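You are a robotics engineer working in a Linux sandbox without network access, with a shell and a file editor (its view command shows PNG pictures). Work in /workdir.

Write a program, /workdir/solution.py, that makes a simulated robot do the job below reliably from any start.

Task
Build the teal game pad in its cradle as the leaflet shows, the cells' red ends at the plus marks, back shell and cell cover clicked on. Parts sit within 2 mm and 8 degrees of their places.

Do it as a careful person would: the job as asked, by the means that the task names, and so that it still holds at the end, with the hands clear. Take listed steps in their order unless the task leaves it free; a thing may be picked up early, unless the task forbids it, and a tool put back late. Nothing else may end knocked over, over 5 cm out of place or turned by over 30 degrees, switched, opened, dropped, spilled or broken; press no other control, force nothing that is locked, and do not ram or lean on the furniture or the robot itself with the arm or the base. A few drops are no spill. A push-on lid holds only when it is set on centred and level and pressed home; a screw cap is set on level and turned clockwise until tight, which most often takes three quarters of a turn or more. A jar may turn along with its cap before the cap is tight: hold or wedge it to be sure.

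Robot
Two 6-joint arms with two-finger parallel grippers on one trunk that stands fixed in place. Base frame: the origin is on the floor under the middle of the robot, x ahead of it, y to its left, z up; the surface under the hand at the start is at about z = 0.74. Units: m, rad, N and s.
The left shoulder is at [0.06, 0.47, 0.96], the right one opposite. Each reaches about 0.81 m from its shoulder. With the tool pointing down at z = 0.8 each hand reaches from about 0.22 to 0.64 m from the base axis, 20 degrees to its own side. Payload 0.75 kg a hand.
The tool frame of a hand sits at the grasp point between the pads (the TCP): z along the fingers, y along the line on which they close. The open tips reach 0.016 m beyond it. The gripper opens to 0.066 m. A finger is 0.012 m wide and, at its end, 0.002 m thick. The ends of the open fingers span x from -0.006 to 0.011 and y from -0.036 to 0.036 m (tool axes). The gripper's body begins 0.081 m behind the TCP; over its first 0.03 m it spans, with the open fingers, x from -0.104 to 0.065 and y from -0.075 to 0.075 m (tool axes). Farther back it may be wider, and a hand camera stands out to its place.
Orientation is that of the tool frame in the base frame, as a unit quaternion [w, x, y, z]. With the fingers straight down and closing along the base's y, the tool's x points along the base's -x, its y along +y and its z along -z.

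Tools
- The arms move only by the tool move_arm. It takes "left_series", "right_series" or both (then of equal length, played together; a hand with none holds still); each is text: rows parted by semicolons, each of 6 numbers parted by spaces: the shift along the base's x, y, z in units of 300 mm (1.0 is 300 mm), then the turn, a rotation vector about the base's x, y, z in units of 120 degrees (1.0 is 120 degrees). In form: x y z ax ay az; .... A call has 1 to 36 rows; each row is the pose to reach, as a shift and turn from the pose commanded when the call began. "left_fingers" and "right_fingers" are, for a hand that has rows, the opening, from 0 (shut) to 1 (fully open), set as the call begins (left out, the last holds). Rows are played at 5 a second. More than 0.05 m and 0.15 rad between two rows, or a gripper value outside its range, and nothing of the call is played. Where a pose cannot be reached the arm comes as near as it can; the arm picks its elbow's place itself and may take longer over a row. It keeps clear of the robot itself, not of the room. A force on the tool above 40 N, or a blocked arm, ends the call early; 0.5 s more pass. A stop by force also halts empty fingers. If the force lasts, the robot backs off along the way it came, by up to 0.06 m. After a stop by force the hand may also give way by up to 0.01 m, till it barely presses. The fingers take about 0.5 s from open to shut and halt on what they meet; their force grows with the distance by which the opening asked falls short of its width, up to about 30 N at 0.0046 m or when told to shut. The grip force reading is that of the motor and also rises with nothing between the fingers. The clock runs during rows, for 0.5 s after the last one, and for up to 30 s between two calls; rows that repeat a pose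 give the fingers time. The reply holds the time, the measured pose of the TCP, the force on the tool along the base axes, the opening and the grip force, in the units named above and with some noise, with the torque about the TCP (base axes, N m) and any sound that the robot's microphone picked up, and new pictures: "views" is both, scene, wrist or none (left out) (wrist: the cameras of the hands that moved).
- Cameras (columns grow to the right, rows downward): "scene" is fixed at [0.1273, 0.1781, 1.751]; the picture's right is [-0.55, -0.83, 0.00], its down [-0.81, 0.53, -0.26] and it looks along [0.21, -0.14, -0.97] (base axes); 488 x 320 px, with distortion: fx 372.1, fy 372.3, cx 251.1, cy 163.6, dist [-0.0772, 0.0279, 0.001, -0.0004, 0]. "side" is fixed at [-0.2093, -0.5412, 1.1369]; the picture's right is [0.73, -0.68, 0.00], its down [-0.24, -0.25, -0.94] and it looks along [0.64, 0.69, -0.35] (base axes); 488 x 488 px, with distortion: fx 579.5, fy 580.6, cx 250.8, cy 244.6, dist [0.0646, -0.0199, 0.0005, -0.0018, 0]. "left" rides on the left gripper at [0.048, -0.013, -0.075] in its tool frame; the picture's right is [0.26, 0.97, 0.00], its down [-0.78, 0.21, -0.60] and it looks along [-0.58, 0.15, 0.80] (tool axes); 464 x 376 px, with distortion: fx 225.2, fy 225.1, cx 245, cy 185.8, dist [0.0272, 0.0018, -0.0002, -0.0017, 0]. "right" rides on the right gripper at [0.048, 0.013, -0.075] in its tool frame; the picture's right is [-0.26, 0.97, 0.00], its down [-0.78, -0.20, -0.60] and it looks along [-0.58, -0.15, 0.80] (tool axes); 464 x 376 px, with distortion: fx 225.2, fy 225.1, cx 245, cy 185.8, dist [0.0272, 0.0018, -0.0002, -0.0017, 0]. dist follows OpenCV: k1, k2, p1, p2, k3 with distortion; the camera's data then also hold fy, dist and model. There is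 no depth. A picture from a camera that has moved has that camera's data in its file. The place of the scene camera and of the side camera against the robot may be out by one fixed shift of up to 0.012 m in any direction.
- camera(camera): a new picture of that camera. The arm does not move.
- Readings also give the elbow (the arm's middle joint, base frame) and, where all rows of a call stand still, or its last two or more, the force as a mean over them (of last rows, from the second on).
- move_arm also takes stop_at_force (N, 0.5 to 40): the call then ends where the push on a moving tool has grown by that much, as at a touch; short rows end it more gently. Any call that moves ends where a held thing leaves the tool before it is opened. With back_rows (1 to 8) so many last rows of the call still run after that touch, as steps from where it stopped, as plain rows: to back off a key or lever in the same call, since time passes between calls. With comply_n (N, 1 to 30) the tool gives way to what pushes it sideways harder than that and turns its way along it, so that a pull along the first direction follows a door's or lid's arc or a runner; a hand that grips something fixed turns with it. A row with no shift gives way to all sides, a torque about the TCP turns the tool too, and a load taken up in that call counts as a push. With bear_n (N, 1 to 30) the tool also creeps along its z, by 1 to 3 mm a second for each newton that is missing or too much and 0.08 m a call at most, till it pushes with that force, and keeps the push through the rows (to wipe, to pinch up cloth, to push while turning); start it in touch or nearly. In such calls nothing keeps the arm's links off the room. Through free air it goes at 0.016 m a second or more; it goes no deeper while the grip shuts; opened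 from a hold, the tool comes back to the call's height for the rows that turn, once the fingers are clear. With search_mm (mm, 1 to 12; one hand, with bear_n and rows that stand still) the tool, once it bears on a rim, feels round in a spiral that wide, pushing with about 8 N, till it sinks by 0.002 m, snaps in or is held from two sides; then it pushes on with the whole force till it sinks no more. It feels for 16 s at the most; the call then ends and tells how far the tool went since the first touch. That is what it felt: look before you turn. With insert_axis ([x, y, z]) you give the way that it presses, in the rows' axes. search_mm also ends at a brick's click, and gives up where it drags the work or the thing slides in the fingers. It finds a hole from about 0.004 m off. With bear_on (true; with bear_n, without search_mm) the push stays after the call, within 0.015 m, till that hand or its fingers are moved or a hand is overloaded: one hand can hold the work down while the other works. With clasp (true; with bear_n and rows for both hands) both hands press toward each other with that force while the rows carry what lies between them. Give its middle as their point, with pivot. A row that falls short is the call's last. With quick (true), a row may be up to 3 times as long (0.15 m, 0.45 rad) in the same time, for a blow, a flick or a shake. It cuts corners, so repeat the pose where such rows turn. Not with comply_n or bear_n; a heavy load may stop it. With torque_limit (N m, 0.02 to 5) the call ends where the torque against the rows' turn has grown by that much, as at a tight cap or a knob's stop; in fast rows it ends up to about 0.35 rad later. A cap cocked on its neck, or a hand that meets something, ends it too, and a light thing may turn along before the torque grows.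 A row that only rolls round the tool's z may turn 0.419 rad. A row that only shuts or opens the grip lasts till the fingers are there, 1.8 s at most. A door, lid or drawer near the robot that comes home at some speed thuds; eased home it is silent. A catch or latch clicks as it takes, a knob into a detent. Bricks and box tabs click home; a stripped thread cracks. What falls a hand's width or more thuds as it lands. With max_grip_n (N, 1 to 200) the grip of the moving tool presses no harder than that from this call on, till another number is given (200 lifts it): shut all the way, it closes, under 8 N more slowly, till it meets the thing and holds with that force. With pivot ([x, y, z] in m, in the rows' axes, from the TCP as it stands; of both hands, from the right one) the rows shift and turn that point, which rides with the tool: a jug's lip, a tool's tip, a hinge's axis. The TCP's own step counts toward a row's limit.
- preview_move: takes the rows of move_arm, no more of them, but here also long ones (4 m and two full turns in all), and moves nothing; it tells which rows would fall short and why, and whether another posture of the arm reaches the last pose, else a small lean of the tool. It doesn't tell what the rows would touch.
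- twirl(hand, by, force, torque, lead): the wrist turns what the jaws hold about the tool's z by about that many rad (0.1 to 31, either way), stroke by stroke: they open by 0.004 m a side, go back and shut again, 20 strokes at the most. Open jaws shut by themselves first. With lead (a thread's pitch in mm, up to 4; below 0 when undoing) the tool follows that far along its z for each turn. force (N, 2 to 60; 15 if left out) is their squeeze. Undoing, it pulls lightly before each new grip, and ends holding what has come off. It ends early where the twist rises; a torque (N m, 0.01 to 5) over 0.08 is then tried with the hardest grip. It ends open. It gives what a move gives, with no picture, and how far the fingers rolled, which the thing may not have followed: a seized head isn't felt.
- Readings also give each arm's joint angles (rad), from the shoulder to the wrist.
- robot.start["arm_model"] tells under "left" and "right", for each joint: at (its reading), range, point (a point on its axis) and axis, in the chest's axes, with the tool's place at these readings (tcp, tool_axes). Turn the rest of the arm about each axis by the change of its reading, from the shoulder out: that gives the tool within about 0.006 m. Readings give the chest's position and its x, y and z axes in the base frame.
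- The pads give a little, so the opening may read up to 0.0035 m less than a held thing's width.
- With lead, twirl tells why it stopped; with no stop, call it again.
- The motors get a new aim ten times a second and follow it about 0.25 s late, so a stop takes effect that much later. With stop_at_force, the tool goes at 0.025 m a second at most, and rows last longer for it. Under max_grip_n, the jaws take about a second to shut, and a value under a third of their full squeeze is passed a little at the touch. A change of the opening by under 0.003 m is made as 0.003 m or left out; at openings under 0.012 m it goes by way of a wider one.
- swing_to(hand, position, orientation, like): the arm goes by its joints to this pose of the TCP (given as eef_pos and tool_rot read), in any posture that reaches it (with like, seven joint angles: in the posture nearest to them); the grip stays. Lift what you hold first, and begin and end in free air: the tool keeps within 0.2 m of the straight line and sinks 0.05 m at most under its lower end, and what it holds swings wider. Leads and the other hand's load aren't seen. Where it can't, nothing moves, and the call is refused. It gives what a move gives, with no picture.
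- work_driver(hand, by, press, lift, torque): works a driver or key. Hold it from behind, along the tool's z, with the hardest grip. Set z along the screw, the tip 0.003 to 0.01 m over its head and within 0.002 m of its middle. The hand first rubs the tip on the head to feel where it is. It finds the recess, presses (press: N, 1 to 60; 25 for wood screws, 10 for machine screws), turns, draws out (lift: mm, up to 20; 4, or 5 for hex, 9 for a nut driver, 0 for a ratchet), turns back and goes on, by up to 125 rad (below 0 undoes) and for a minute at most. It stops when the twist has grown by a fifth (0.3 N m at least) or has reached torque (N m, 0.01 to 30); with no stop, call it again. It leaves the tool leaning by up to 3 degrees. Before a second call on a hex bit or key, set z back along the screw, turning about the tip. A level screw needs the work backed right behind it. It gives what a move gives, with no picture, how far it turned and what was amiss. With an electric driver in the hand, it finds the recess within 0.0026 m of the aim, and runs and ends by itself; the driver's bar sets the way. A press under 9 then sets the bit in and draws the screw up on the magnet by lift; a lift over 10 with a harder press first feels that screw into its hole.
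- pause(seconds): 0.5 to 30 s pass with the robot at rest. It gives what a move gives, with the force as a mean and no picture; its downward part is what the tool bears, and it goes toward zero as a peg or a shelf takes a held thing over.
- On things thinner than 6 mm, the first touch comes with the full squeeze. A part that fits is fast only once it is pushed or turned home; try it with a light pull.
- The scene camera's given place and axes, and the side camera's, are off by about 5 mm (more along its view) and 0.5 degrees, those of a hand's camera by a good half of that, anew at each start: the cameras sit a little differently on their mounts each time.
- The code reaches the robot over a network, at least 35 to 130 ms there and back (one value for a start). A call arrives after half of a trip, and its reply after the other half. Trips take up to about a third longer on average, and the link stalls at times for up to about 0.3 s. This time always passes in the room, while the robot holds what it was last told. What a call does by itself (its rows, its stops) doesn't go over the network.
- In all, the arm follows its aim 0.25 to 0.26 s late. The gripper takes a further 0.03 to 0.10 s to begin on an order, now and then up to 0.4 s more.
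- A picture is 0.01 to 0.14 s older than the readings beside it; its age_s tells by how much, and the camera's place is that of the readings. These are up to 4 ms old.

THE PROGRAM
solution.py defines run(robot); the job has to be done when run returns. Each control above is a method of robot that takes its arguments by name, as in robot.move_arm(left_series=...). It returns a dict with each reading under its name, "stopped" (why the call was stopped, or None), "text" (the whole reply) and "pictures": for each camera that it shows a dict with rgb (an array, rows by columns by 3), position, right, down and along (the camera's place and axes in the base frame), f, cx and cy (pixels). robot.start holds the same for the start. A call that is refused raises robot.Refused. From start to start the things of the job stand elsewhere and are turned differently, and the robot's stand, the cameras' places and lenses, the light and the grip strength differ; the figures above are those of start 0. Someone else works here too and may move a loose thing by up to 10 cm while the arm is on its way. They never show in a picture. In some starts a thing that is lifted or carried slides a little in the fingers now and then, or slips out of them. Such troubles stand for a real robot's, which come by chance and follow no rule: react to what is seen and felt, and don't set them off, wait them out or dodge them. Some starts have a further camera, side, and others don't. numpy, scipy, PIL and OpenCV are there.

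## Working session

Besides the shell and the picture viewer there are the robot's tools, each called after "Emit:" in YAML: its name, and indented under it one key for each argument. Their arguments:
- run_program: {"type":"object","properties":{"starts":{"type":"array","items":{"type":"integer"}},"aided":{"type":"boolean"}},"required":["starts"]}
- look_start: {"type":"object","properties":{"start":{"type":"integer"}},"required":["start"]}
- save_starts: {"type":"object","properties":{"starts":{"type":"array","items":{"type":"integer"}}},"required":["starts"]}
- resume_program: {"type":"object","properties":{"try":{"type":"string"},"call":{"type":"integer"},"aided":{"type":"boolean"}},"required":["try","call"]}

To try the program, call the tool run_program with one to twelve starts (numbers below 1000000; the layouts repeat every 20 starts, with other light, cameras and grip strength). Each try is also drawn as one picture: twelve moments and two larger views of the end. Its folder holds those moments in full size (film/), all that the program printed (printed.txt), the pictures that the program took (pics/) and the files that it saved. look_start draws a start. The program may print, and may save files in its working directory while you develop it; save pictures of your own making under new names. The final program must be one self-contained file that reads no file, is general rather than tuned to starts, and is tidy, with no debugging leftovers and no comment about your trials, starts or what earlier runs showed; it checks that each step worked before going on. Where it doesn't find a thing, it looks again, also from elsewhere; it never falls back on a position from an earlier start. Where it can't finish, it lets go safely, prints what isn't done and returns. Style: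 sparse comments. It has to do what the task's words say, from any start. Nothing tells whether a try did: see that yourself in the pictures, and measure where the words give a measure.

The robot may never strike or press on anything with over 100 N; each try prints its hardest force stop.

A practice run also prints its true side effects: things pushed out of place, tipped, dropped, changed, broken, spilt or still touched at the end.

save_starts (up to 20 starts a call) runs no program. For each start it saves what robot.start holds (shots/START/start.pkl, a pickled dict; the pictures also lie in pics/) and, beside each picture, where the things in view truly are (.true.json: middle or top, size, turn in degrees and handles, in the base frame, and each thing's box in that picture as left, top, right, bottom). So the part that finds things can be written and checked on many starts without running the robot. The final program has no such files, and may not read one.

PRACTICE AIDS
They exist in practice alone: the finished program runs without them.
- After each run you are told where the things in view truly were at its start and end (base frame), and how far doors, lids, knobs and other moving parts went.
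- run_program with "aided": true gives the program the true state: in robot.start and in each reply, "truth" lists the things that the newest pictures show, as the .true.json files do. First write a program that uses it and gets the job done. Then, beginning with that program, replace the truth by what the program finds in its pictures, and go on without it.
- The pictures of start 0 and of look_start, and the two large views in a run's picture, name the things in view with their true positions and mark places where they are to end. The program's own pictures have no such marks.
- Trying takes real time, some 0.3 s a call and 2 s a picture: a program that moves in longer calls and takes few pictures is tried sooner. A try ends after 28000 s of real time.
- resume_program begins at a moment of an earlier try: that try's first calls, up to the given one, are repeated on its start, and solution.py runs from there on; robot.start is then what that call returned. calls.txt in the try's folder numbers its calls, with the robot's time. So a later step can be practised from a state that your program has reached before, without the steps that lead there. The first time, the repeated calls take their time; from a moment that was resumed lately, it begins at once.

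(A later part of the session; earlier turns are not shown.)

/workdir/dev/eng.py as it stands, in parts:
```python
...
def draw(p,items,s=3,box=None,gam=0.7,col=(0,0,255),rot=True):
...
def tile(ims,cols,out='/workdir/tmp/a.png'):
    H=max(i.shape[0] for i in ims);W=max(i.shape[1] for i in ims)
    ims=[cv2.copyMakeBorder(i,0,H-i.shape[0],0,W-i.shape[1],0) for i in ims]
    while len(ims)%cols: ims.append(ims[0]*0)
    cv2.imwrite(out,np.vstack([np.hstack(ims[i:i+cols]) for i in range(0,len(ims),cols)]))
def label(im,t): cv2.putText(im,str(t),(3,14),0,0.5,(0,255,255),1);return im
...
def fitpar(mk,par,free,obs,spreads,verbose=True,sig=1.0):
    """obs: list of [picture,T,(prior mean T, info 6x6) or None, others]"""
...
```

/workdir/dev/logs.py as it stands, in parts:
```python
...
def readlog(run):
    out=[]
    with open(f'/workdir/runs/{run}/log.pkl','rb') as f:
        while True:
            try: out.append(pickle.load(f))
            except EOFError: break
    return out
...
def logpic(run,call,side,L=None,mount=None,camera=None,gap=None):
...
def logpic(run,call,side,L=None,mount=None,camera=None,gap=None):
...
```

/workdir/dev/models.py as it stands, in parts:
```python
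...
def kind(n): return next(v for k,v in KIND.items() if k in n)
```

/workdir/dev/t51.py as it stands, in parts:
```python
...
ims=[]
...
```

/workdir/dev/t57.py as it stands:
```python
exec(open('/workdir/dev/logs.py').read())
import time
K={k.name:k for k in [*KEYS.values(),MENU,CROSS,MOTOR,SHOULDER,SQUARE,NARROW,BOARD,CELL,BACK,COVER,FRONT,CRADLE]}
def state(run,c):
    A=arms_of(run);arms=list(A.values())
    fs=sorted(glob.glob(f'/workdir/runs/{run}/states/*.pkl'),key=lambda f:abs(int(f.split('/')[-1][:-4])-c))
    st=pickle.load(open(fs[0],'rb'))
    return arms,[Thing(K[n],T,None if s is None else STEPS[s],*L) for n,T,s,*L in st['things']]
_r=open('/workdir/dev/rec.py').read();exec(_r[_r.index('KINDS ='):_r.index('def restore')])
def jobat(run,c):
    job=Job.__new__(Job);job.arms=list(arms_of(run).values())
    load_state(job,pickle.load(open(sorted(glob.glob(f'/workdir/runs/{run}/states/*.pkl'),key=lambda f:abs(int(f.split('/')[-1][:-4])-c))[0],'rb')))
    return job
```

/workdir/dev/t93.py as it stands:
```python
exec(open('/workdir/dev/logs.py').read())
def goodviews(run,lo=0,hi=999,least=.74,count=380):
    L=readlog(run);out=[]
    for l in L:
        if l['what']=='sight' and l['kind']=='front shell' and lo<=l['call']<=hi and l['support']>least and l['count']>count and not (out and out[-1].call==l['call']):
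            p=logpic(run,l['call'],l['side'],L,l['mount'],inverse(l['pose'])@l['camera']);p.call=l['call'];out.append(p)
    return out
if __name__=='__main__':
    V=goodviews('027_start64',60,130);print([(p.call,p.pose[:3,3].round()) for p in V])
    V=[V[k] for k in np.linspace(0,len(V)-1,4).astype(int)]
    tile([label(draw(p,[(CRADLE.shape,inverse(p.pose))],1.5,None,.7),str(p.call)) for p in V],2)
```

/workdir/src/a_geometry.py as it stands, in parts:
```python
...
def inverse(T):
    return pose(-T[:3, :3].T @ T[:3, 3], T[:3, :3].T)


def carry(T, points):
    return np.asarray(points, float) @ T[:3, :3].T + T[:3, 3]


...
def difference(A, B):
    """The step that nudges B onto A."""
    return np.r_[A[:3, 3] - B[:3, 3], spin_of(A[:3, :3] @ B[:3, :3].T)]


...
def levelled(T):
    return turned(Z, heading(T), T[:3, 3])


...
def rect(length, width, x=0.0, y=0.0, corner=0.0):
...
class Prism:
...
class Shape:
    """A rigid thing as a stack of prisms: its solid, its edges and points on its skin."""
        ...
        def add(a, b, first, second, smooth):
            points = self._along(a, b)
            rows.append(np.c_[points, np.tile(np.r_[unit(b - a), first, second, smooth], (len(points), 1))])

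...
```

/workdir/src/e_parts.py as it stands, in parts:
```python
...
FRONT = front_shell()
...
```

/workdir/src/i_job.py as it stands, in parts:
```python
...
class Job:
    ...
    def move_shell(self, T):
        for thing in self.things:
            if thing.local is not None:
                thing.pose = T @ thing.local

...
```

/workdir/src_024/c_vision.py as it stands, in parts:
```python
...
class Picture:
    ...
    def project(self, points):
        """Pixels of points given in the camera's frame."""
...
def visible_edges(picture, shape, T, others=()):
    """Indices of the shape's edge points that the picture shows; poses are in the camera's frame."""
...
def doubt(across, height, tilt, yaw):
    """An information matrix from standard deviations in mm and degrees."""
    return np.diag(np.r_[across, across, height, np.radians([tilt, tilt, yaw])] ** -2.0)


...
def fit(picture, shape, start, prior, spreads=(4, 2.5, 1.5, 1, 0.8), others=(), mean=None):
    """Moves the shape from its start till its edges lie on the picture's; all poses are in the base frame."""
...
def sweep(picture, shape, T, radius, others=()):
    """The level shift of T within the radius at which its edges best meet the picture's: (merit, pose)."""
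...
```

View /workdir/tmp/a.png

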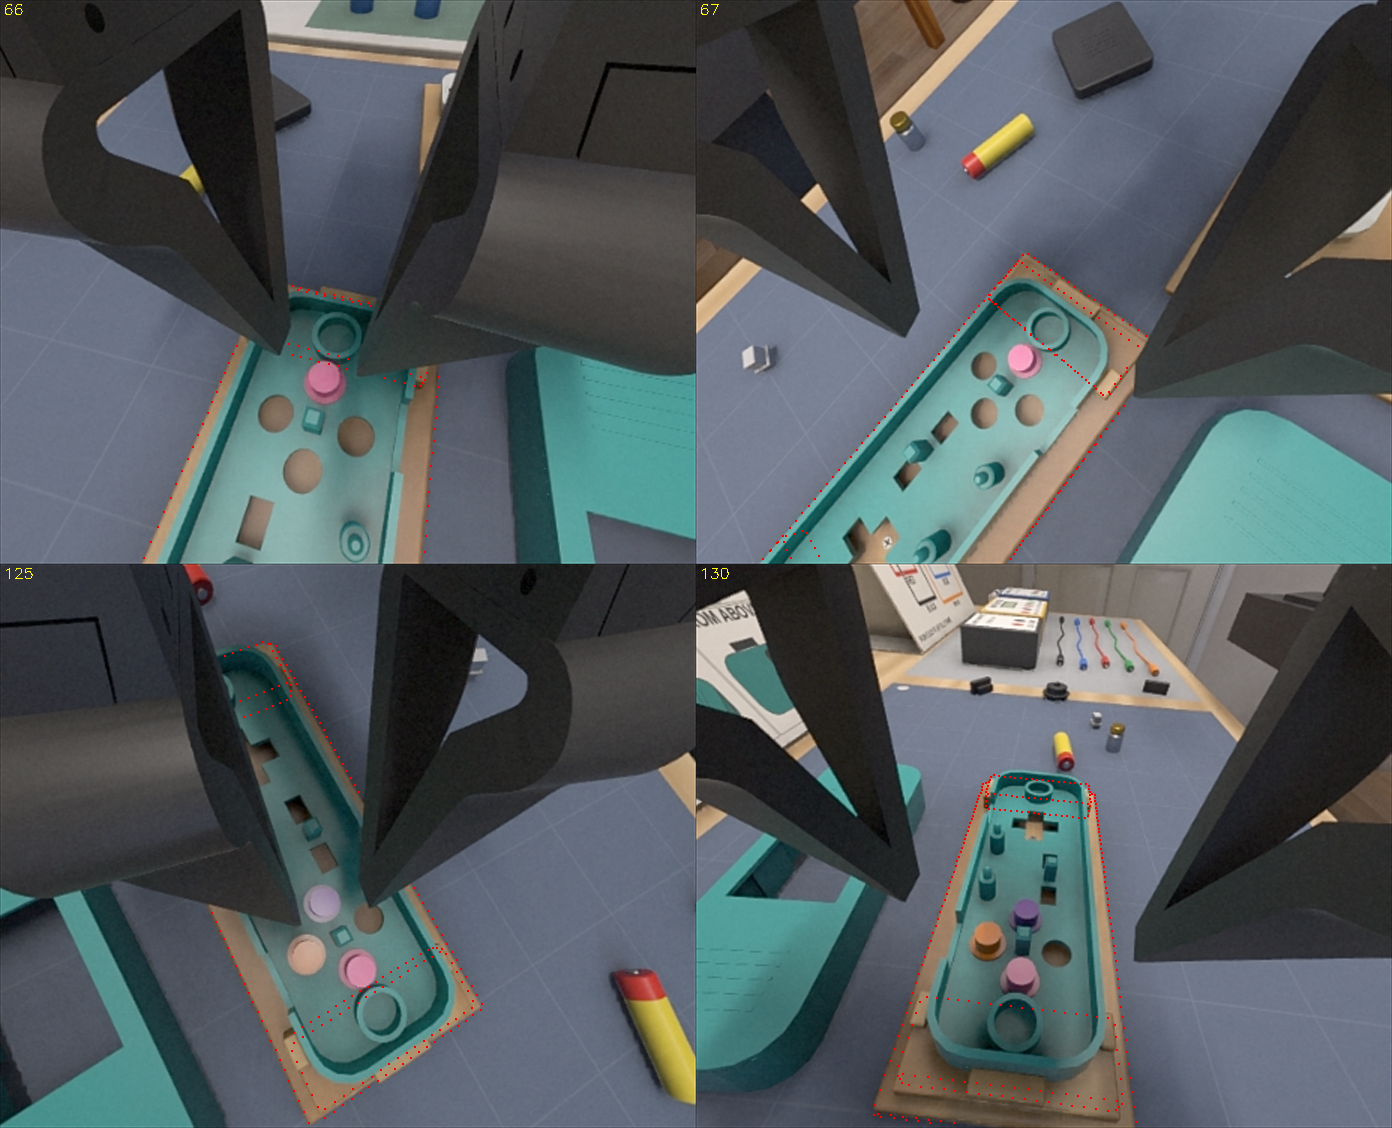

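```bash
cd /workdir && sed -n 55,69p dev/eng.py; cat > dev/t94.py <<'E'
exec(open('/workdir/dev/t93.py').read().split("if __name__")[0])
def mk(p):
    P=[Prism(rect(p['L'],p['W'],p['x'],p['y']),p['z0'],p['h1'],'wood')]
    for s in (-1,1):
        P+=[Prism(rect(p['bl'],p['bw'],s*p['bx']+p['x'],p['y']),p['h1'],p['h2'],'wood'),Prism(rect(p['sl'],p['sw'],s*p['sx']+p['x'],p['y']),p['h2'],p['h3'],'wood')]
        P+=[Prism(rect(p['tl'],p['tw'],s*p['tx']+p['x'],k*p['ty']+p['y']),p['h2'],p['h3'],'wood') for k in (-1,1)]
    return Shape(*P,spacing=2)
par=dict(L=200,W=84,x=0,y=0,z0=-14.6,h1=-10,bl=34,bw=72,bx=78,h2=-2.4,sl=4,sw=24,sx=90.5,h3=2,tl=10,tw=4,tx=68,ty=32.5)
if __name__=='__main__':
  V=[]
  for run in ('027_start64','027_start63','027_start62','027_start70'):
    W=goodviews(run,49,330,.7,330);V+=W[::len(W)//14+1]
  print(len(V))
  obs=[[p,inverse(p.pose),(inverse(p.pose),np.diag([1e4]*3+[1e8]*3)),[(FRONT.shape,inverse(p.pose))]] for p in V]
  par=fitpar(mk,par,['L','W','h1','bl','bw','bx','sl','sw','sx','h3','tl','tw','tx','ty','x','y','z0'],obs,(4,4,3,3,2,2,1.5,1,1,.8),sig=4)
  sh=mk(par);S=[V[k] for k in np.linspace(0,len(V)-1,6).astype(int)];ims=[]
  for p in S:
    T=inverse(p.pose);k=visible_edges(p,sh,T,[(FRONT.shape,T)]);ims.append(label(draw(p,[p.project(carry(T,sh.points[k]))],1.2,None,.7),str(p.call)))
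  tile(ims,3)
E
python dev/t94.py
```

```text
    else:
        n=max(1,round(np.linalg.norm(b-a)/self.spacing))
        if _memo['rec'] is not None: _memo['rec'].append(n)
    return a+(b-a)*((np.arange(n)+0.5)/n)[:,None]
Shape._along=_along
def parjac(mk,par,free):
    _memo['rec']=[];sh=mk(par);cnt=_memo['rec'];_memo['rec']=None;D=[]
    for f in free:
        for e in (0.004,-0.004):
            try:
                q=dict(par);q[f]+=e;_memo['play']=iter(cnt);s2=mk(q);d=(s2.all_points-sh.all_points)[sh.kept]/e;break
            except (StopIteration,ValueError): pass
            finally: _memo['play']=None
        D.append(d)
    return sh,np.stack(D,-1) if D else np.zeros(sh.points.shape+(0,))
47
4 0.273 2.7 | 4 0.287 1.26 | 3 0.324 0.45 | 3 0.329 0.58 | 2 0.349 0.24 | 2 0.355 0.24 | 1.5 0.238 0.18 | 1 0.259 0.1 | 1 0.273 0.1 | 0.8 0.279 0.06 | 
 {'L': 199.008, 'W': 83.149, 'x': -0.056, 'y': -0.137, 'z0': -10.426, 'h1': -10.067, 'bl': 34.483, 'bw': 71.126, 'bx': 79.452, 'h2': -2.4, 'sl': 3.448, 'sw': 23.974, 'sx': 89.189, 'h3': 0.821, 'tl': 11.515, 'tw': 5.033, 'tx': 71.488, 'ty': 33.104}
sd {'L': 0.73, 'W': 0.73, 'h1': 0.73, 'bl': 0.13, 'bw': 0.11, 'bx': 0.07, 'sl': 0.65, 'sw': 0.45, 'sx': 0.34, 'h3': 0.14, 'tl': 0.14, 'tw': 0.12, 'tx': 0.07, 'ty': 0.05, 'x': 0.03, 'y': 0.04, 'z0': 0.73}
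```

```bash
cd /workdir && sed -i "s/,'x','y','z0'\]/,'x','y']/; s/L=200,W=84/L=199,W=83/; s/h1=-10,/h1=-10.4,/; s/(4,4,3,3,2,2,1.5,1,1,.8),sig=4/(2,2,1.5,1.5,1.5,1,1,.8),sig=4/; s/bl=34,bw=72,bx=78/bl=28,bw=71,bx=80/" dev/t94.py && sed -i 's/;ims.append(label(draw(p,\[p.project(carry(T,sh.points\[k\]))\],1.2,None,.7),str(p.call)))/;c=p.pixels(np.array([80.*np.sign(p.pose[0,3]),0,-5]));ims.append(label(draw(p,[p.project(carry(T,sh.points[k]))],2.2,np.r_[c-100,c+100],.7),str(p.call)))/' dev/t94.py && python dev/t94.py
```

```text
47
2 0.298 0.47 | 2 0.283 0.26 | 1.5 0.304 0.14 | 1.5 0.314 0.12 | 1.5 0.327 0.13 | 1 0.34 0.1 | 1 0.344 0.1 | 0.8 0.351 0.11 | 
 {'L': 199.012, 'W': 83.103, 'x': -0.123, 'y': -0.237, 'z0': -14.6, 'h1': -9.859, 'bl': 28.074, 'bw': 71.229, 'bx': 80.736, 'h2': -2.4, 'sl': 3.743, 'sw': 23.812, 'sx': 90.042, 'h3': 1.506, 'tl': 9.282, 'tw': 4.042, 'tx': 68.907, 'ty': 33.095}
sd {'L': 0.1, 'W': 0.05, 'h1': 0.09, 'bl': 0.18, 'bw': 0.09, 'bx': 0.09, 'sl': 0.22, 'sw': 0.33, 'sx': 0.11, 'h3': 0.22, 'tl': 0.29, 'tw': 0.15, 'tx': 0.15, 'ty': 0.06, 'x': 0.03, 'y': 0.02}
```

View /workdir/tmp/a.png

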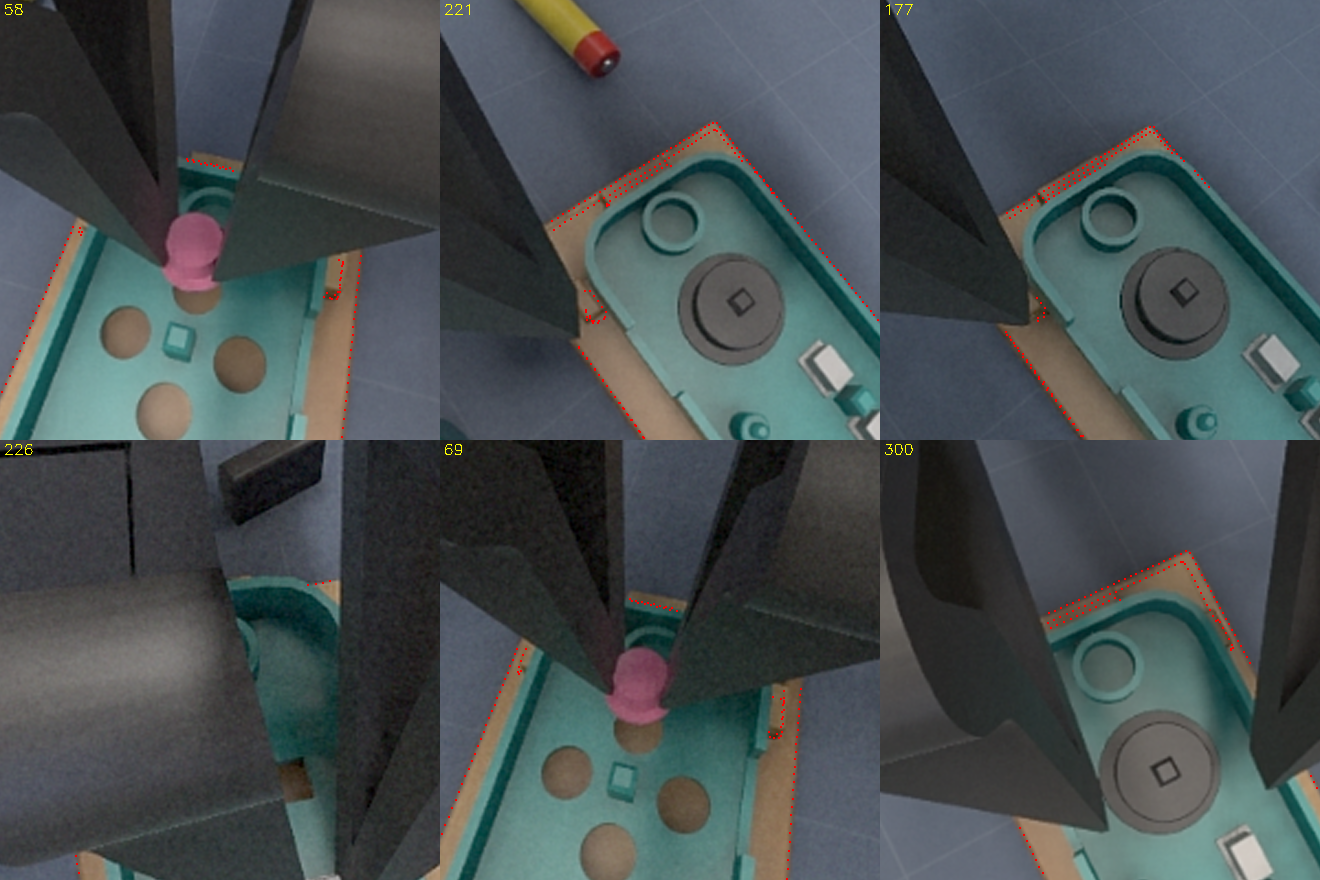

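```bash
cd /workdir && sed -n 192,227p src/a_geometry.py; cat > dev/t95.py <<'E'
exec(open('/workdir/dev/t57.py').read())
NEST=Shape(*FRONT.shape.prisms,Prism(rect(199,83.1,-.1,-.2),-14.6,-9.9,'wood'),spacing=1.5)
def cases(run,lo,hi):
    L=readlog(run);done=set();states=sorted(int(f.split('/')[-1][:-4]) for f in glob.glob(f'/workdir/runs/{run}/states/*.pkl'))
    for l in L:
        if l['what']=='sight' and l['kind']=='front shell' and lo<=l['call']<=hi and l['call'] not in done:
            c=l['call'];done.add(c);job=jobat(run,max(s for s in states if s<=c))
            last=max([m for m in L if m['what']=='sight' and m['kind']=='front shell' and m['call']==c],key=lambda m:m['support'])
            held=[m for m in L if m['what']=='sight' and m['kind']!='front shell' and m['call']==c]
            p=logpic(run,c,l['side'],L,l['mount'],l['camera'])
            yield c,p,job,last,held
if __name__=='__main__':
  run=sys.argv[1];anchor=levelled(jobat(run,0).front.pose)
  for c,p,job,last,held in cases(run,int(sys.argv[2]),int(sys.argv[3])):
    job.move_shell(anchor)
    others=[(t.kind.shape,t.pose) for t in job.things if t.step]+[(K[m['kind']].shape,m['pose']) for m in held[-1:]]
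    t0=time.time();start=sweep(p,NEST,anchor,5,others)[1];s=fit(p,NEST,start,doubt(3,2,.3,1),(3,2,1.5,1,.8,.8),others,anchor)
    r=fit(p,FRONT.shape,s.pose,doubt(.15,.1,.05,.1),(1,.8),others)
    f=lambda T:(difference(T,anchor)*[1,1,1,57,57,57]).round(1)
    print(c,'old %.2f'%last['support'],f(last['pose']),'nest %.2f'%s.support,f(s.pose),'ref %.2f'%r.support,(f(r.pose)-f(s.pose))[:3].round(1))
E
python dev/t95.py 027_start70 609 682
```

```text
        sides = [(sign * np.eye(3)[k], np.roll(empty, -sign, k)[1:-1, 1:-1, 1:-1]) for k in range(3) for sign in (1, -1)]
        outer = (number > 0) & np.any([free for _, free in sides], 0)
        order = np.random.default_rng(0).permutation(outer.sum())
        return lattice[outer][order], unit(sum(np.outer(free[outer], way) for way, free in sides))[order], number[outer][order]

    @cached_property
    def corners(self):
        return np.array([(*xy, z) for p in self.prisms for xy in p.outline for z in (p.low, p.high)])

    @cached_property
    def centroid(self):
        xy = (np.indices(self.grid.shape[:0:-1]).T - 2) * self.CELL + self.low[:2]
        slabs = [(layer > 0, a, b) for layer, a, b in zip(self.grid[1:], self.levels, self.levels[1:])]
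        return np.average([(*xy[solid].mean(0), (a + b) / 2) for solid, a, b in slabs], 0,
                          [solid.sum() * (b - a) for solid, a, b in slabs])

    def hides(self, points, eye):
        """Which points the solid hides from the eye, all in the shape's frame."""
        way = unit(eye - points)
        way = np.where(abs(way) < 1e-9, 1e-9, way)
        spans = (np.stack([self.low, self.high])[:, None] - points) / way
        near, far = np.maximum(spans.min(0).max(1), 0), spans.max(0).min(1)
        hidden = np.zeros(len(points), bool)
        k = np.flatnonzero(far > near)
        if len(k):
            steps = int(np.clip((far - near)[k].max() / 0.6, 2, 70))
            t = near[k, None] + (far - near)[k, None] * np.linspace(0, 1, steps) ** 1.3
            hidden[k] = self.inside(points[k, None] + way[k, None] * t[..., None]).any(1)
        return hidden

    def facing(self, eye):
        """Indices of the edge points that can be seen from the eye."""
        way = eye - self.points
        contour = ((way * self.first).sum(1) > 0) != ((way * self.second).sum(1) > 0)
        k = np.flatnonzero((contour | ~self.smooth) & (abs((unit(way) * self.tangents).sum(1)) < 0.95))
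        return k[~self.hides(self.points[k] + 0.45 * self.free[k], eye)]
615 old 0.60 [-0.7  0.9 -4.2  0.2 -0.2  0.2] nest 0.67 [-0.7  0.8 -4.4  0.  -0.4  0. ] ref 0.59 [0.  0.1 0. ]
616 old 0.52 [ 0.4  1.6 -2.   0.  -0.  -0.1] nest 0.70 [-0.7  0.7 -0.2 -0.  -0.2 -0.1] ref 0.70 [-0.1  0.   0. ]
617 old 0.60 [-0.4 -0.3 -0.2  0.3 -0.1  0.1] nest 0.66 [-0.3  0.2 -0.5  0.1 -0.6  0. ] ref 0.63 [-0.1  0.   0. ]
618 old 0.71 [-0.3  1.1 -0.9  0.4 -0.  -0. ] nest 0.64 [-0.1  0.9 -0.3 -0.  -0.5  0.1] ref 0.68 [-0.1  0.   0. ]
619 old 0.61 [-0.2 -0.9 -6.9  0.1  0.  -0. ] nest 0.68 [ 0.5 -0.  -0.3  0.  -0.3 -0.2] ref 0.66 [-0.1  0.   0. ]
621 old 0.45 [ 3.2 -0.5 -5.5  0.1  0.2  0.2] nest 0.68 [-0.5  0.4 -0.5  0.1 -0.3  0.2] ref 0.67 [-0.1  0.   0. ]
622 old 0.50 [ 0.5  3.4 -5.1  0.1 -0.   0.1] nest 0.62 [-0.1  0.2  0.4  0.1 -0.3 -0.1] ref 0.63 [0. 0. 0.]
624 old 0.56 [ 1.2 -0.1 -6.3  0.1 -0.   0.1] nest 0.70 [ 0.3  0.4 -0.4 -0.  -0.5  0.1] ref 0.71 [-0.1  0.   0. ]
625 old 0.48 [-1.3 -1.  -5.1 -0.2  0.  -0.1] nest 0.72 [ 0.1  0.3 -0.5 -0.1 -0.5 -0.2] ref 0.72 [-0.1  0.   0. ]
626 old 0.58 [ 0.3 -1.5 -6.9 -0.1  0.1  0. ] nest 0.74 [ 0.4  0.  -0.4 -0.2 -0.3 -0. ] ref 0.78 [0.  0.1 0. ]
627 old 0.64 [-0.6  0.8 -0.3  0.1 -0.1  0. ] nest 0.70 [-0.5  0.8 -0.1 -0.1 -0.4  0. ] ref 0.71 [0. 0. 0.]
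629 old 0.69 [-0.1  0.4  0.3 -0.1 -0.1 -0. ] nest 0.67 [-0.   0.3  0.3 -0.1 -0.4 -0.1] ref 0.69 [-0.1  0.1  0. ]
631 old 0.76 [-0.2  0.7 -0.1 -0.2 -0.   0. ] nest 0.67 [-0.1  0.5 -0.2 -0.1 -0.4  0.1] ref 0.68 [-0.1  0.1  0. ]
638 old 0.82 [ 0.5  0.4 -0.1 -0.   0.  -0. ] nest 0.76 [ 0.5  0.4 -0.1  0.  -0.2  0. ] ref 0.81 [0. 0. 0.]
639 old 0.75 [ 0.3  0.5 -0.4 -0.1  0.  -0.1] nest 0.73 [ 0.4  0.6 -0.5 -0.1 -0.2  0. ] ref 0.76 [0. 0. 0.]
640 old 0.78 [ 0.5  0.4 -0.3 -0.  -0.  -0.1] nest 0.75 [ 0.6  0.4 -0.4 -0.  -0.3 -0. ] ref 0.78 [0.  0.  0.1]
641 old 0.79 [ 0.3  0.3 -0.4 -0.   0.  -0. ] nest 0.76 [ 0.3  0.3 -0.4 -0.  -0.2 -0. ] ref 0.78 [0. 0. 0.]
642 old 0.74 [ 0.2  0.3 -0.3  0.  -0.  -0.1] nest 0.72 [ 0.2  0.3 -0.3  0.1 -0.2 -0. ] ref 0.75 [0. 0. 0.]
643 old 0.77 [ 1.1  0.2 -0.3 -0.1 -0.1 -0. ] nest 0.75 [ 1.   0.2 -0.2 -0.1  0.2 -0.1] ref 0.76 [0.1 0.  0. ]
646 old 0.75 [ 1.1 -0.6  0.  -0.1 -0.  -0.1] nest 0.66 [ 1.  -0.6  0.1 -0.1  0.2 -0.1] ref 0.66 [0.1 0.  0. ]
647 old 0.78 [ 1.2 -0.7 -0.2 -0.2 -0.1 -0.1] nest 0.67 [ 1.1 -0.6 -0.1 -0.2  0.2 -0. ] ref 0.67 [ 0.1 -0.1  0. ]
648 old 0.72 [ 0.1 -0.2 -0.   0.   0.   0. ] nest 0.61 [-0.3 -0.4  0.1  0.3  0.5  0.1] ref 0.70 [0.1 0.  0. ]
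649 old 0.69 [ 1.  -1.   0.5 -0.1 -0.2 -0. ] nest 0.68 [ 0.2 -0.5 -1.  -0.   0.5 -0.1] ref 0.64 [ 0.2 -0.1  0. ]
650 old 0.70 [ 0.1 -0.1 -0.7  0.1 -0.  -0. ] nest 0.64 [-1.4 -1.   1.3  0.1  0.2  0. ] ref 0.65 [0.1 0.  0. ]
651 old 0.60 [-0.2 -1.3  1.  -0.1  0.  -0.2] nest 0.67 [-0.  -1.2  0.7  0.1  0.2 -0. ] ref 0.65 [ 0.  -0.1  0. ]
652 old 0.72 [ 0.6  0.1 -0.8  0.4  0.  -0.1] nest 0.71 [ 0.6 -0.2 -0.2 -0.2  0.4  0. ] ref 0.70 [ 0.   0.  -0.1]
653 old 0.55 [ 0.4  0.4 -2.6  0.2  0.2  0.3] nest 0.73 [ 0.8 -1.5 -1.2  0.1  0.5 -0.1] ref 0.74 [0.1 0.  0. ]
655 old 0.67 [ 0.  -0.6 -0.1 -0.  -0.1  0. ] nest 0.66 [-0.6 -0.4  0.3 -0.3  0.3 -0.1] ref 0.68 [ 0.1 -0.1 -0.1]
656 old 0.69 [ 0.8 -0.8 -0.8 -0.5 -0.1 -0.2] nest 0.70 [ 0.6 -0.7  0.3  0.1  0.2  0. ] ref 0.66 [ 0.1  0.  -0.1]
658 old 0.75 [ 1.  -0.8 -0.1  0.  -0.1 -0. ] nest 0.72 [ 1.  -0.6 -0.  -0.1  0.3 -0. ] ref 0.74 [0. 0. 0.]
665 old 0.67 [ 0.6 -0.5  0.4  0.1  0.1  0.1] nest 0.68 [ 0.4 -0.5  0.8  0.2  0.4  0. ] ref 0.68 [0. 0. 0.]
666 old 0.51 [-0.1 -0.6 -0.   0.  -0.   0.3] nest 0.52 [ 0.3 -0.4  0.4  0.2 -0.1 -0. ] ref 0.52 [0. 0. 0.]
667 old 0.31 [ 2.9 -2.5  0.9  0.   0.  -1.2] nest 0.33 [ 1.4 -0.2 -0.1  0.   0.1  0.5] ref 0.29 [0. 0. 0.]
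668 old 0.39 [ 0.5 -0.8  0.4 -0.  -0.   0.1] nest 0.48 [ 0.3  0.3 -0.4 -0.  -0.  -0. ] ref 0.38 [0. 0. 0.]
669 old 0.45 [ 3.3 -2.4  0.2  0.  -0.   0.1] nest 0.47 [ 1.2  0.2 -0.5 -0.1  0.2  0.3] ref 0.28 [0. 0. 0.]
670 old 0.40 [ 0.  -1.4 -0.7 -0.   0.   0. ] nest 0.43 [ 0.6 -0.2  1.3 -0.  -0.  -0.2] ref 0.42 [0. 0. 0.]
673 old 0.45 [ 1.1 -1.3 -0.2  0.  -0.  -0.1] nest 0.53 [ 0.9 -0.3  1.4  0.   0.1 -0.1] ref 0.49 [ 0.  -0.1  0. ]
674 old 0.34 [ 0.7 -1.3 -0.2 -0.  -0.  -0.1] nest 0.40 [ 0.4  0.2 -0.2 -0.   0.   0. ] ref 0.35 [0.1 0.  0. ]
675 old 0.48 [ 4.1 -1.7 -0.3  0.  -0.1  0.2] nest 0.42 [ 0.2 -0.3  1.6 -0.   0.1  0.2] ref 0.35 [0. 0. 0.]
676 old 0.34 [ 6.8 -1.2 -0.1  0.  -0.  -0.2] nest 0.46 [-0.1 -0.   0.7 -0.  -0.1 -0.2] ref 0.42 [0. 0. 0.]
677 old 0.58 [ 0.3 -1.   0.1 -0.  -0.  -0.1] nest 0.43 [ 0.2 -0.   0.9  0.  -0.1 -0.3] ref 0.43 [ 0.  -0.1  0. ]
680 old 0.36 [ 1.2 -0.9  0.2  0.   0.  -0.4] nest 0.40 [ 0.9 -0.2  1.5  0.   0.  -0.2] ref 0.39 [0. 0. 0.]
681 old 0.42 [ 3.6 -2.7  1.7 -0.  -0.  -0.3] nest 0.37 [ 1.1 -0.5  1.1 -0.   0.   0.6] ref 0.33 [0. 0. 0.]
682 old 0.27 [ 6.7 -3.9  2.7  0.   0.  -0.7] nest 0.45 [ 1.2  0.   1.3  0.   0.  -0.1] ref 0.35 [ 0. -0.  0.]
```

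```bash
cd /workdir && sed -i 's/doubt(.15,.1,.05,.1),(1,.8),others)/doubt(.5,.3,.1,.2),(1.2,1,.8,.8),others)/' dev/t95.py && python dev/t95.py 027_start70 646 720 | awk 'NR%2==0||$1>664'; echo; python dev/t95.py 027_start63 524 566; echo;  python dev/t95.py 027_start65 619 629
```

```text
647 old 0.78 [ 1.2 -0.7 -0.2 -0.2 -0.1 -0.1] nest 0.67 [ 1.1 -0.6 -0.1 -0.2  0.2 -0. ] ref 0.67 [ 0.1 -0.1 -0.1]
649 old 0.69 [ 1.  -1.   0.5 -0.1 -0.2 -0. ] nest 0.68 [ 0.2 -0.5 -1.  -0.   0.5 -0.1] ref 0.64 [ 0.3 -0.2  0.2]
651 old 0.60 [-0.2 -1.3  1.  -0.1  0.  -0.2] nest 0.67 [-0.  -1.2  0.7  0.1  0.2 -0. ] ref 0.65 [-0.1 -0.2  0.1]
653 old 0.55 [ 0.4  0.4 -2.6  0.2  0.2  0.3] nest 0.73 [ 0.8 -1.5 -1.2  0.1  0.5 -0.1] ref 0.73 [ 0.1 -0.1  0. ]
656 old 0.69 [ 0.8 -0.8 -0.8 -0.5 -0.1 -0.2] nest 0.70 [ 0.6 -0.7  0.3  0.1  0.2  0. ] ref 0.66 [ 0.1  0.  -0.2]
665 old 0.67 [ 0.6 -0.5  0.4  0.1  0.1  0.1] nest 0.68 [ 0.4 -0.5  0.8  0.2  0.4  0. ] ref 0.69 [ 0.1  0.  -0.1]
666 old 0.51 [-0.1 -0.6 -0.   0.  -0.   0.3] nest 0.52 [ 0.3 -0.4  0.4  0.2 -0.1 -0. ] ref 0.52 [ 0.  -0.1  0. ]
667 old 0.31 [ 2.9 -2.5  0.9  0.   0.  -1.2] nest 0.33 [ 1.4 -0.2 -0.1  0.   0.1  0.5] ref 0.29 [0. 0. 0.]
668 old 0.39 [ 0.5 -0.8  0.4 -0.  -0.   0.1] nest 0.48 [ 0.3  0.3 -0.4 -0.  -0.  -0. ] ref 0.41 [0.3 0.2 0.1]
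669 old 0.45 [ 3.3 -2.4  0.2  0.  -0.   0.1] nest 0.47 [ 1.2  0.2 -0.5 -0.1  0.2  0.3] ref 0.40 [0.1 0.1 0. ]
670 old 0.40 [ 0.  -1.4 -0.7 -0.   0.   0. ] nest 0.43 [ 0.6 -0.2  1.3 -0.  -0.  -0.2] ref 0.41 [0. 0. 0.]
673 old 0.45 [ 1.1 -1.3 -0.2  0.  -0.  -0.1] nest 0.53 [ 0.9 -0.3  1.4  0.   0.1 -0.1] ref 0.49 [ 0.  -0.1  0. ]
674 old 0.34 [ 0.7 -1.3 -0.2 -0.  -0.  -0.1] nest 0.40 [ 0.4  0.2 -0.2 -0.   0.   0. ] ref 0.34 [0.1 0.  0. ]
675 old 0.48 [ 4.1 -1.7 -0.3  0.  -0.1  0.2] nest 0.42 [ 0.2 -0.3  1.6 -0.   0.1  0.2] ref 0.36 [0.2 0.  0.1]
676 old 0.34 [ 6.8 -1.2 -0.1  0.  -0.  -0.2] nest 0.46 [-0.1 -0.   0.7 -0.  -0.1 -0.2] ref 0.42 [ 0.  -0.2  0.1]
677 old 0.58 [ 0.3 -1.   0.1 -0.  -0.  -0.1] nest 0.43 [ 0.2 -0.   0.9  0.  -0.1 -0.3] ref 0.45 [ 0.  -0.3  0. ]
680 old 0.36 [ 1.2 -0.9  0.2  0.   0.  -0.4] nest 0.40 [ 0.9 -0.2  1.5  0.   0.  -0.2] ref 0.39 [0. 0. 0.]
681 old 0.42 [ 3.6 -2.7  1.7 -0.  -0.  -0.3] nest 0.37 [ 1.1 -0.5  1.1 -0.   0.   0.6] ref 0.33 [0. 0. 0.]
682 old 0.27 [ 6.7 -3.9  2.7  0.   0.  -0.7] nest 0.45 [ 1.2  0.   1.3  0.   0.  -0.1] ref 0.36 [ 0. -0.  0.]
683 old 0.30 [ 6.2 -4.   3.3 -0.  -0.  -0.4] nest 0.50 [-0.2  0.3 -0.1 -0.  -0.  -0.3] ref 0.41 [ 0.  -0.1  0. ]
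684 old 0.28 [ 8.3 -5.5  2.8 -0.  -0.  -0.5] nest 0.43 [ 0.1  0.2 -0.2 -0.  -0.  -0.3] ref 0.41 [-0.1 -0.1  0. ]
687 old 0.32 [ 6.6 -6.5  2.8  0.  -0.  -0.3] nest 0.53 [-0.2  0.4 -0.3 -0.  -0.  -0.3] ref 0.43 [ 0.  -0.1  0. ]
688 old 0.32 [ 6.7 -4.5  2.5 -0.  -0.  -0.2] nest 0.41 [-0.1 -0.1  0.9  0.   0.  -0.2] ref 0.36 [-0.1  0.   0. ]
689 old 0.40 [ 4.7 -3.   1.8  0.  -0.  -0.4] nest 0.47 [-0.3 -0.   0.8  0.  -0.  -0.3] ref 0.37 [ 0.  -0.1  0. ]
690 old 0.46 [ 5.3 -2.5  1.9 -0.  -0.  -0.3] nest 0.48 [-0.3  0.3  0.2  0.  -0.1 -0.4] ref 0.41 [ 0.  -0.1  0.1]
691 old 0.42 [ 7.8 -2.   1.5  0.  -0.  -1.9] nest 0.45 [ 0.6 -0.1  1.3 -0.   0.  -0.1] ref 0.50 [ 0.  -0.1  0.1]
694 old 0.44 [ 2.1  3.   1.6 -0.  -0.  -1.1] nest 0.37 [ 4.3 -0.   2.2 -0.   0.1  0.4] ref 0.18 [ 0.   0.  -0.1]
695 old 0.48 [ 0.7 -0.3  0.6  0.   0.  -1.8] nest 0.39 [-1.7 -0.7 -1.1  0.  -0.2  0.4] ref 0.28 [-0.2 -0.1 -0.2]
696 old 0.56 [ 0.4 -0.1 -0.6 -0.1  0.2 -0. ] nest 0.48 [-0.2  0.2  0.2 -0.   0.7  0. ] ref 0.52 [ 0.3 -0.4 -0.5]
698 old 0.36 [-0.  -0.8 -0.5  0.  -0.  -0.2] nest 0.33 [ 0.9 -0.6  0.6 -0.1  0.1  0.2] ref 0.26 [ 0.  -0.1 -0.2]
700 old 0.36 [ 6.6 -2.   0.2  0.   0.  -0.1] nest 0.33 [ 0.8  0.1  0.8 -0.  -0.  -0. ] ref 0.21 [0.  0.  0.1]
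707 old 0.64 [ 0.5 -1.5  0.2  0.3  0.1 -0. ] nest 0.69 [ 0.3 -1.6  0.5  0.1  0.8 -0. ] ref 0.63 [0.1 0.1 0. ]
708 old 0.79 [ 0.7 -2.1 -0.1  0.  -0.   0. ] nest 0.79 [ 0.3 -2.1 -1.5  0.   0.3  0. ] ref 0.85 [0. 0. 0.]
709 old 0.64 [ 0.7 -2.1  0.3  0.   0.   0.1] nest 0.64 [-0.5 -1.6 -3.5  0.   0.2  0.1] ref 0.64 [0. 0. 0.]
710 old 0.72 [ 0.8 -2.   0.   0.   0.   0.1] nest 0.80 [ 0.8 -0.9  0.  -0.  -0.1  0.1] ref 0.80 [0. 0. 0.]
711 old 0.69 [ 0.6 -2.1  0.2 -0.  -0.   0.1] nest 0.78 [ 0.6 -0.9  0.4 -0.1 -0.1  0.2] ref 0.78 [0. 0. 0.]
712 old 0.53 [ 0.7 -1.9 -2.5  0.   0.   0.4] nest 0.65 [ 0.3 -1.  -0.9 -0.   0.1 -0. ] ref 0.58 [0.  0.1 0.1]
715 old 0.47 [ 0.6 -1.9 -1.6  0.   0.1  0.7] nest 0.33 [-3.5 -3.4 -0.7  0.1 -0.2 -0.1] ref 0.16 [-0.3 -0.3 -0.1]
716 old 0.57 [-0.6 -1.6 -1.4  0.  -0.  -1. ] nest 0.29 [-0.2 -1.3  1.6 -0.1 -0.3  0.2] ref 0.23 [-0.4 -0.1  0.1]
717 old 0.55 [ 0.2 -1.1 -0.5 -0.   0.   0.1] nest 0.36 [ 2.2  1.5 -5.4  0.  -0.1  0.1] ref 0.24 [-0.1  0.  -0.1]

529 old 0.70 [-0.5  0.   0.7 -0.1 -0.   0.3] nest 0.65 [-0.2  0.3  0.1 -0.  -0.4  0.3] ref 0.71 [-0.2 -0.2  0.3]
530 old 0.58 [-0.1  0.   0.6 -0.   0.   0.4] nest 0.64 [ 0.1 -0.2 -0.8  0.1  0.   0.4] ref 0.61 [ 0.  -0.1  0.1]
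531 old 0.46 [-0.2  0.1  0.4 -0.1 -0.   0.5] nest 0.53 [-0.2  0.1 -0.   0.  -0.1  0.4] ref 0.47 [0.  0.3 0. ]
532 old 0.47 [ 0.2 -0.   0.4 -0.  -0.   0.5] nest 0.58 [ 0.2 -0.3  0.5  0.  -0.1  0.5] ref 0.53 [0.  0.1 0. ]
533 old 0.50 [ 0.1 -0.   0.3  0.  -0.   0.6] nest 0.56 [-0.  -0.3  0.7  0.  -0.1  0.5] ref 0.51 [ 0.   0.1 -0.1]
534 old 0.41 [ 0.3  0.   0.3 -0.  -0.   0.6] nest 0.47 [ 0.2 -0.4  0.4  0.  -0.1  0.4] ref 0.39 [0.1 0.2 0. ]
537 old 0.26 [ 1.8 -2.  -0.9 -0.  -0.   0.1] nest 0.46 [-1.  -0.4 -1.  -0.1 -0.1  0.7] ref 0.34 [ 0.   0.  -0.1]
538 old 0.39 [ 0.2 -0.9 -0.  -0.  -0.   0.3] nest 0.52 [ 0.  -0.2 -1.3  0.   0.   0.2] ref 0.37 [-0.  0.  0.]
539 old 0.49 [-0.5 -1.7  0.3  0.  -0.   0.6] nest 0.53 [-0.3 -0.4 -1.  -0.   0.   0.3] ref 0.47 [ 0.  -0.1  0. ]
540 old 0.47 [-0.6 -0.5 -0.4  0.   0.  -0.3] nest 0.51 [-0.1 -0.4 -0.6  0.   0.   0.2] ref 0.42 [ 0.  -0.2  0. ]
541 old 0.49 [-0.3 -1.3  0.1  0.  -0.   0.5] nest 0.47 [-0.3 -0.2  0.9 -0.  -0.   0.5] ref 0.40 [0.  0.1 0. ]
544 old 0.54 [-1.  -0.7  1.   0.   0.  -0. ] nest 0.25 [ 0.2  0.1  0.1  0.  -0.   0.2] ref 0.12 [-0.1  0.1  0. ]
545 old 0.58 [-2.3 -0.2  1.6 -0.  -0.  -0.2] nest 0.33 [ 1.  -0.3 -0.6  0.1  0.3 -0.2] ref 0.28 [0. 0. 0.]
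546 old 0.47 [-2.   1.4  2.   0.   0.   0.5] nest 0.36 [-0.8 -0.1 -0.7 -0.1 -0.2  0.4] ref 0.35 [ 0.  -0.2  0. ]
547 old 0.60 [ 0.5 -1.4 -1.   0.1  0.  -0.1] nest 0.28 [-0.4 -0.3  0.3  0.1 -0.1  0.1] ref 0.23 [-0.3 -0.2  0.3]
549 old 0.62 [-4.9 -2.5  0.8 -0.  -0.  -0.1] nest 0.26 [-1.8 -0.1  0.2  0.1 -0.  -0.3] ref 0.23 [-0.3  0.3 -0.1]
557 old 0.49 [-0.3  0.7 -2.4  0.1 -0.   0. ] nest 0.74 [-0.2  0.7 -0.  -0.3 -0.1 -0.2] ref 0.69 [-0.2  0.   0.2]
558 old 0.77 [-0.9  0.5 -2.2 -0.  -0.   0.1] nest 0.79 [ 0.   1.5  0.6  0.2 -0.5 -0.1] ref 0.81 [-0.1  0.  -0.1]
559 old 0.74 [-0.5  0.  -1.3  0.   0.   0.1] nest 0.69 [ 0.2  1.1  0.8  0.2 -0.1 -0. ] ref 0.66 [-0.1  0.  -0.1]
560 old 0.62 [-0.8 -0.2 -1.2  0.   0.   0.2] nest 0.60 [-1.3 -0.  -2.4 -0.   0.1  0.2] ref 0.53 [0.1 0.2 0.1]
561 old 0.56 [-0.9 -0.4 -1.3  0.   0.   0.2] nest 0.52 [-0.5 -0.5 -0.1  0.1  0.   0.3] ref 0.50 [ 0.   0.  -0.1]
562 old 0.41 [-0.6 -0.1 -1.8  0.   0.   0.4] nest 0.38 [ 0.7  0.5 -0.  -0.   0.1 -0.1] ref 0.28 [ 0.1 -0.1  0. ]
565 old 0.44 [-0.4  0.3 -3.9  0.  -0.   0.1] nest 0.38 [-6.8  1.6  0.7  0.1 -0.1  0.3] ref 0.18 [0. 0. 0.]
566 old 0.35 [-3.   0.1 -3.7  0.  -0.   0.2] nest 0.21 [-0.1  2.2 -0.5  0.  -0.1 -0.7] ref 0.20 [-0.4  0.  -0.1]

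619 old 0.59 [-0.5  3.1 -4.8  0.3 -0.5  0.1] nest 0.71 [ 1.1 -0.   0.3 -0.  -0.2  0. ] ref 0.74 [-0.1  0.1  0. ]
620 old 0.59 [-0.9  3.7 -4.4  0.1 -0.2  0.3] nest 0.68 [ 0.9  0.1  0.5 -0.  -0.2  0. ] ref 0.71 [-0.1  0.1  0. ]
621 old 0.59 [-0.7  3.7 -4.3  0.1 -0.1  0.4] nest 0.68 [ 1.2 -0.3  0.6  0.  -0.2  0. ] ref 0.72 [ 0.   0.2 -0.1]
622 old 0.61 [-0.9  3.7 -4.2  0.1 -0.1  0.5] nest 0.66 [ 1.1 -0.2  0.3  0.1 -0.1  0. ] ref 0.76 [0.1 0.1 0. ]
623 old 0.59 [-0.9  4.1 -4.1  0.1 -0.1  0.5] nest 0.55 [-0.9 -0.3 -1.4  0.3 -0.1  0. ] ref 0.46 [ 0.5 -0.1  0.1]
624 old 0.59 [-1.   4.4 -4.1  0.  -0.1  0.5] nest 0.56 [-1.1 -0.2 -1.4  0.3 -0.1  0. ] ref 0.50 [0.8 0.  0.1]
625 old 0.60 [-0.9  4.4 -4.2  0.  -0.   0.6] nest 0.55 [-0.9 -0.6 -1.3  0.3 -0.2  0. ] ref 0.43 [0.5 0.  0.1]
626 old 0.60 [-1.5  4.2 -4.1 -0.1 -0.   0.5] nest 0.65 [-0.7 -0.5 -0.9 -0.1  0.4  0.1] ref 0.60 [ 0.3 -0.1  0.1]
627 old 0.61 [-1.8  4.1 -4.1 -0.  -0.   0.3] nest 0.65 [-0.7 -0.7 -0.8 -0.1  0.5  0.1] ref 0.61 [0.2 0.  0.1]
628 old 0.59 [-1.2  4.3 -4.4  0.1 -0.   0.5] nest 0.57 [ 0.1 -0.3 -1.1  0.   0.1 -0.6] ref 0.54 [ 0.1 -0.1  0. ]
629 old 0.65 [-0.6  4.1 -4.4 -0.1  0.   0.4] nest 0.68 [ 1.2  0.   0.7 -0.1 -0.   0.1] ref 0.73 [0. 0. 0.]
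```

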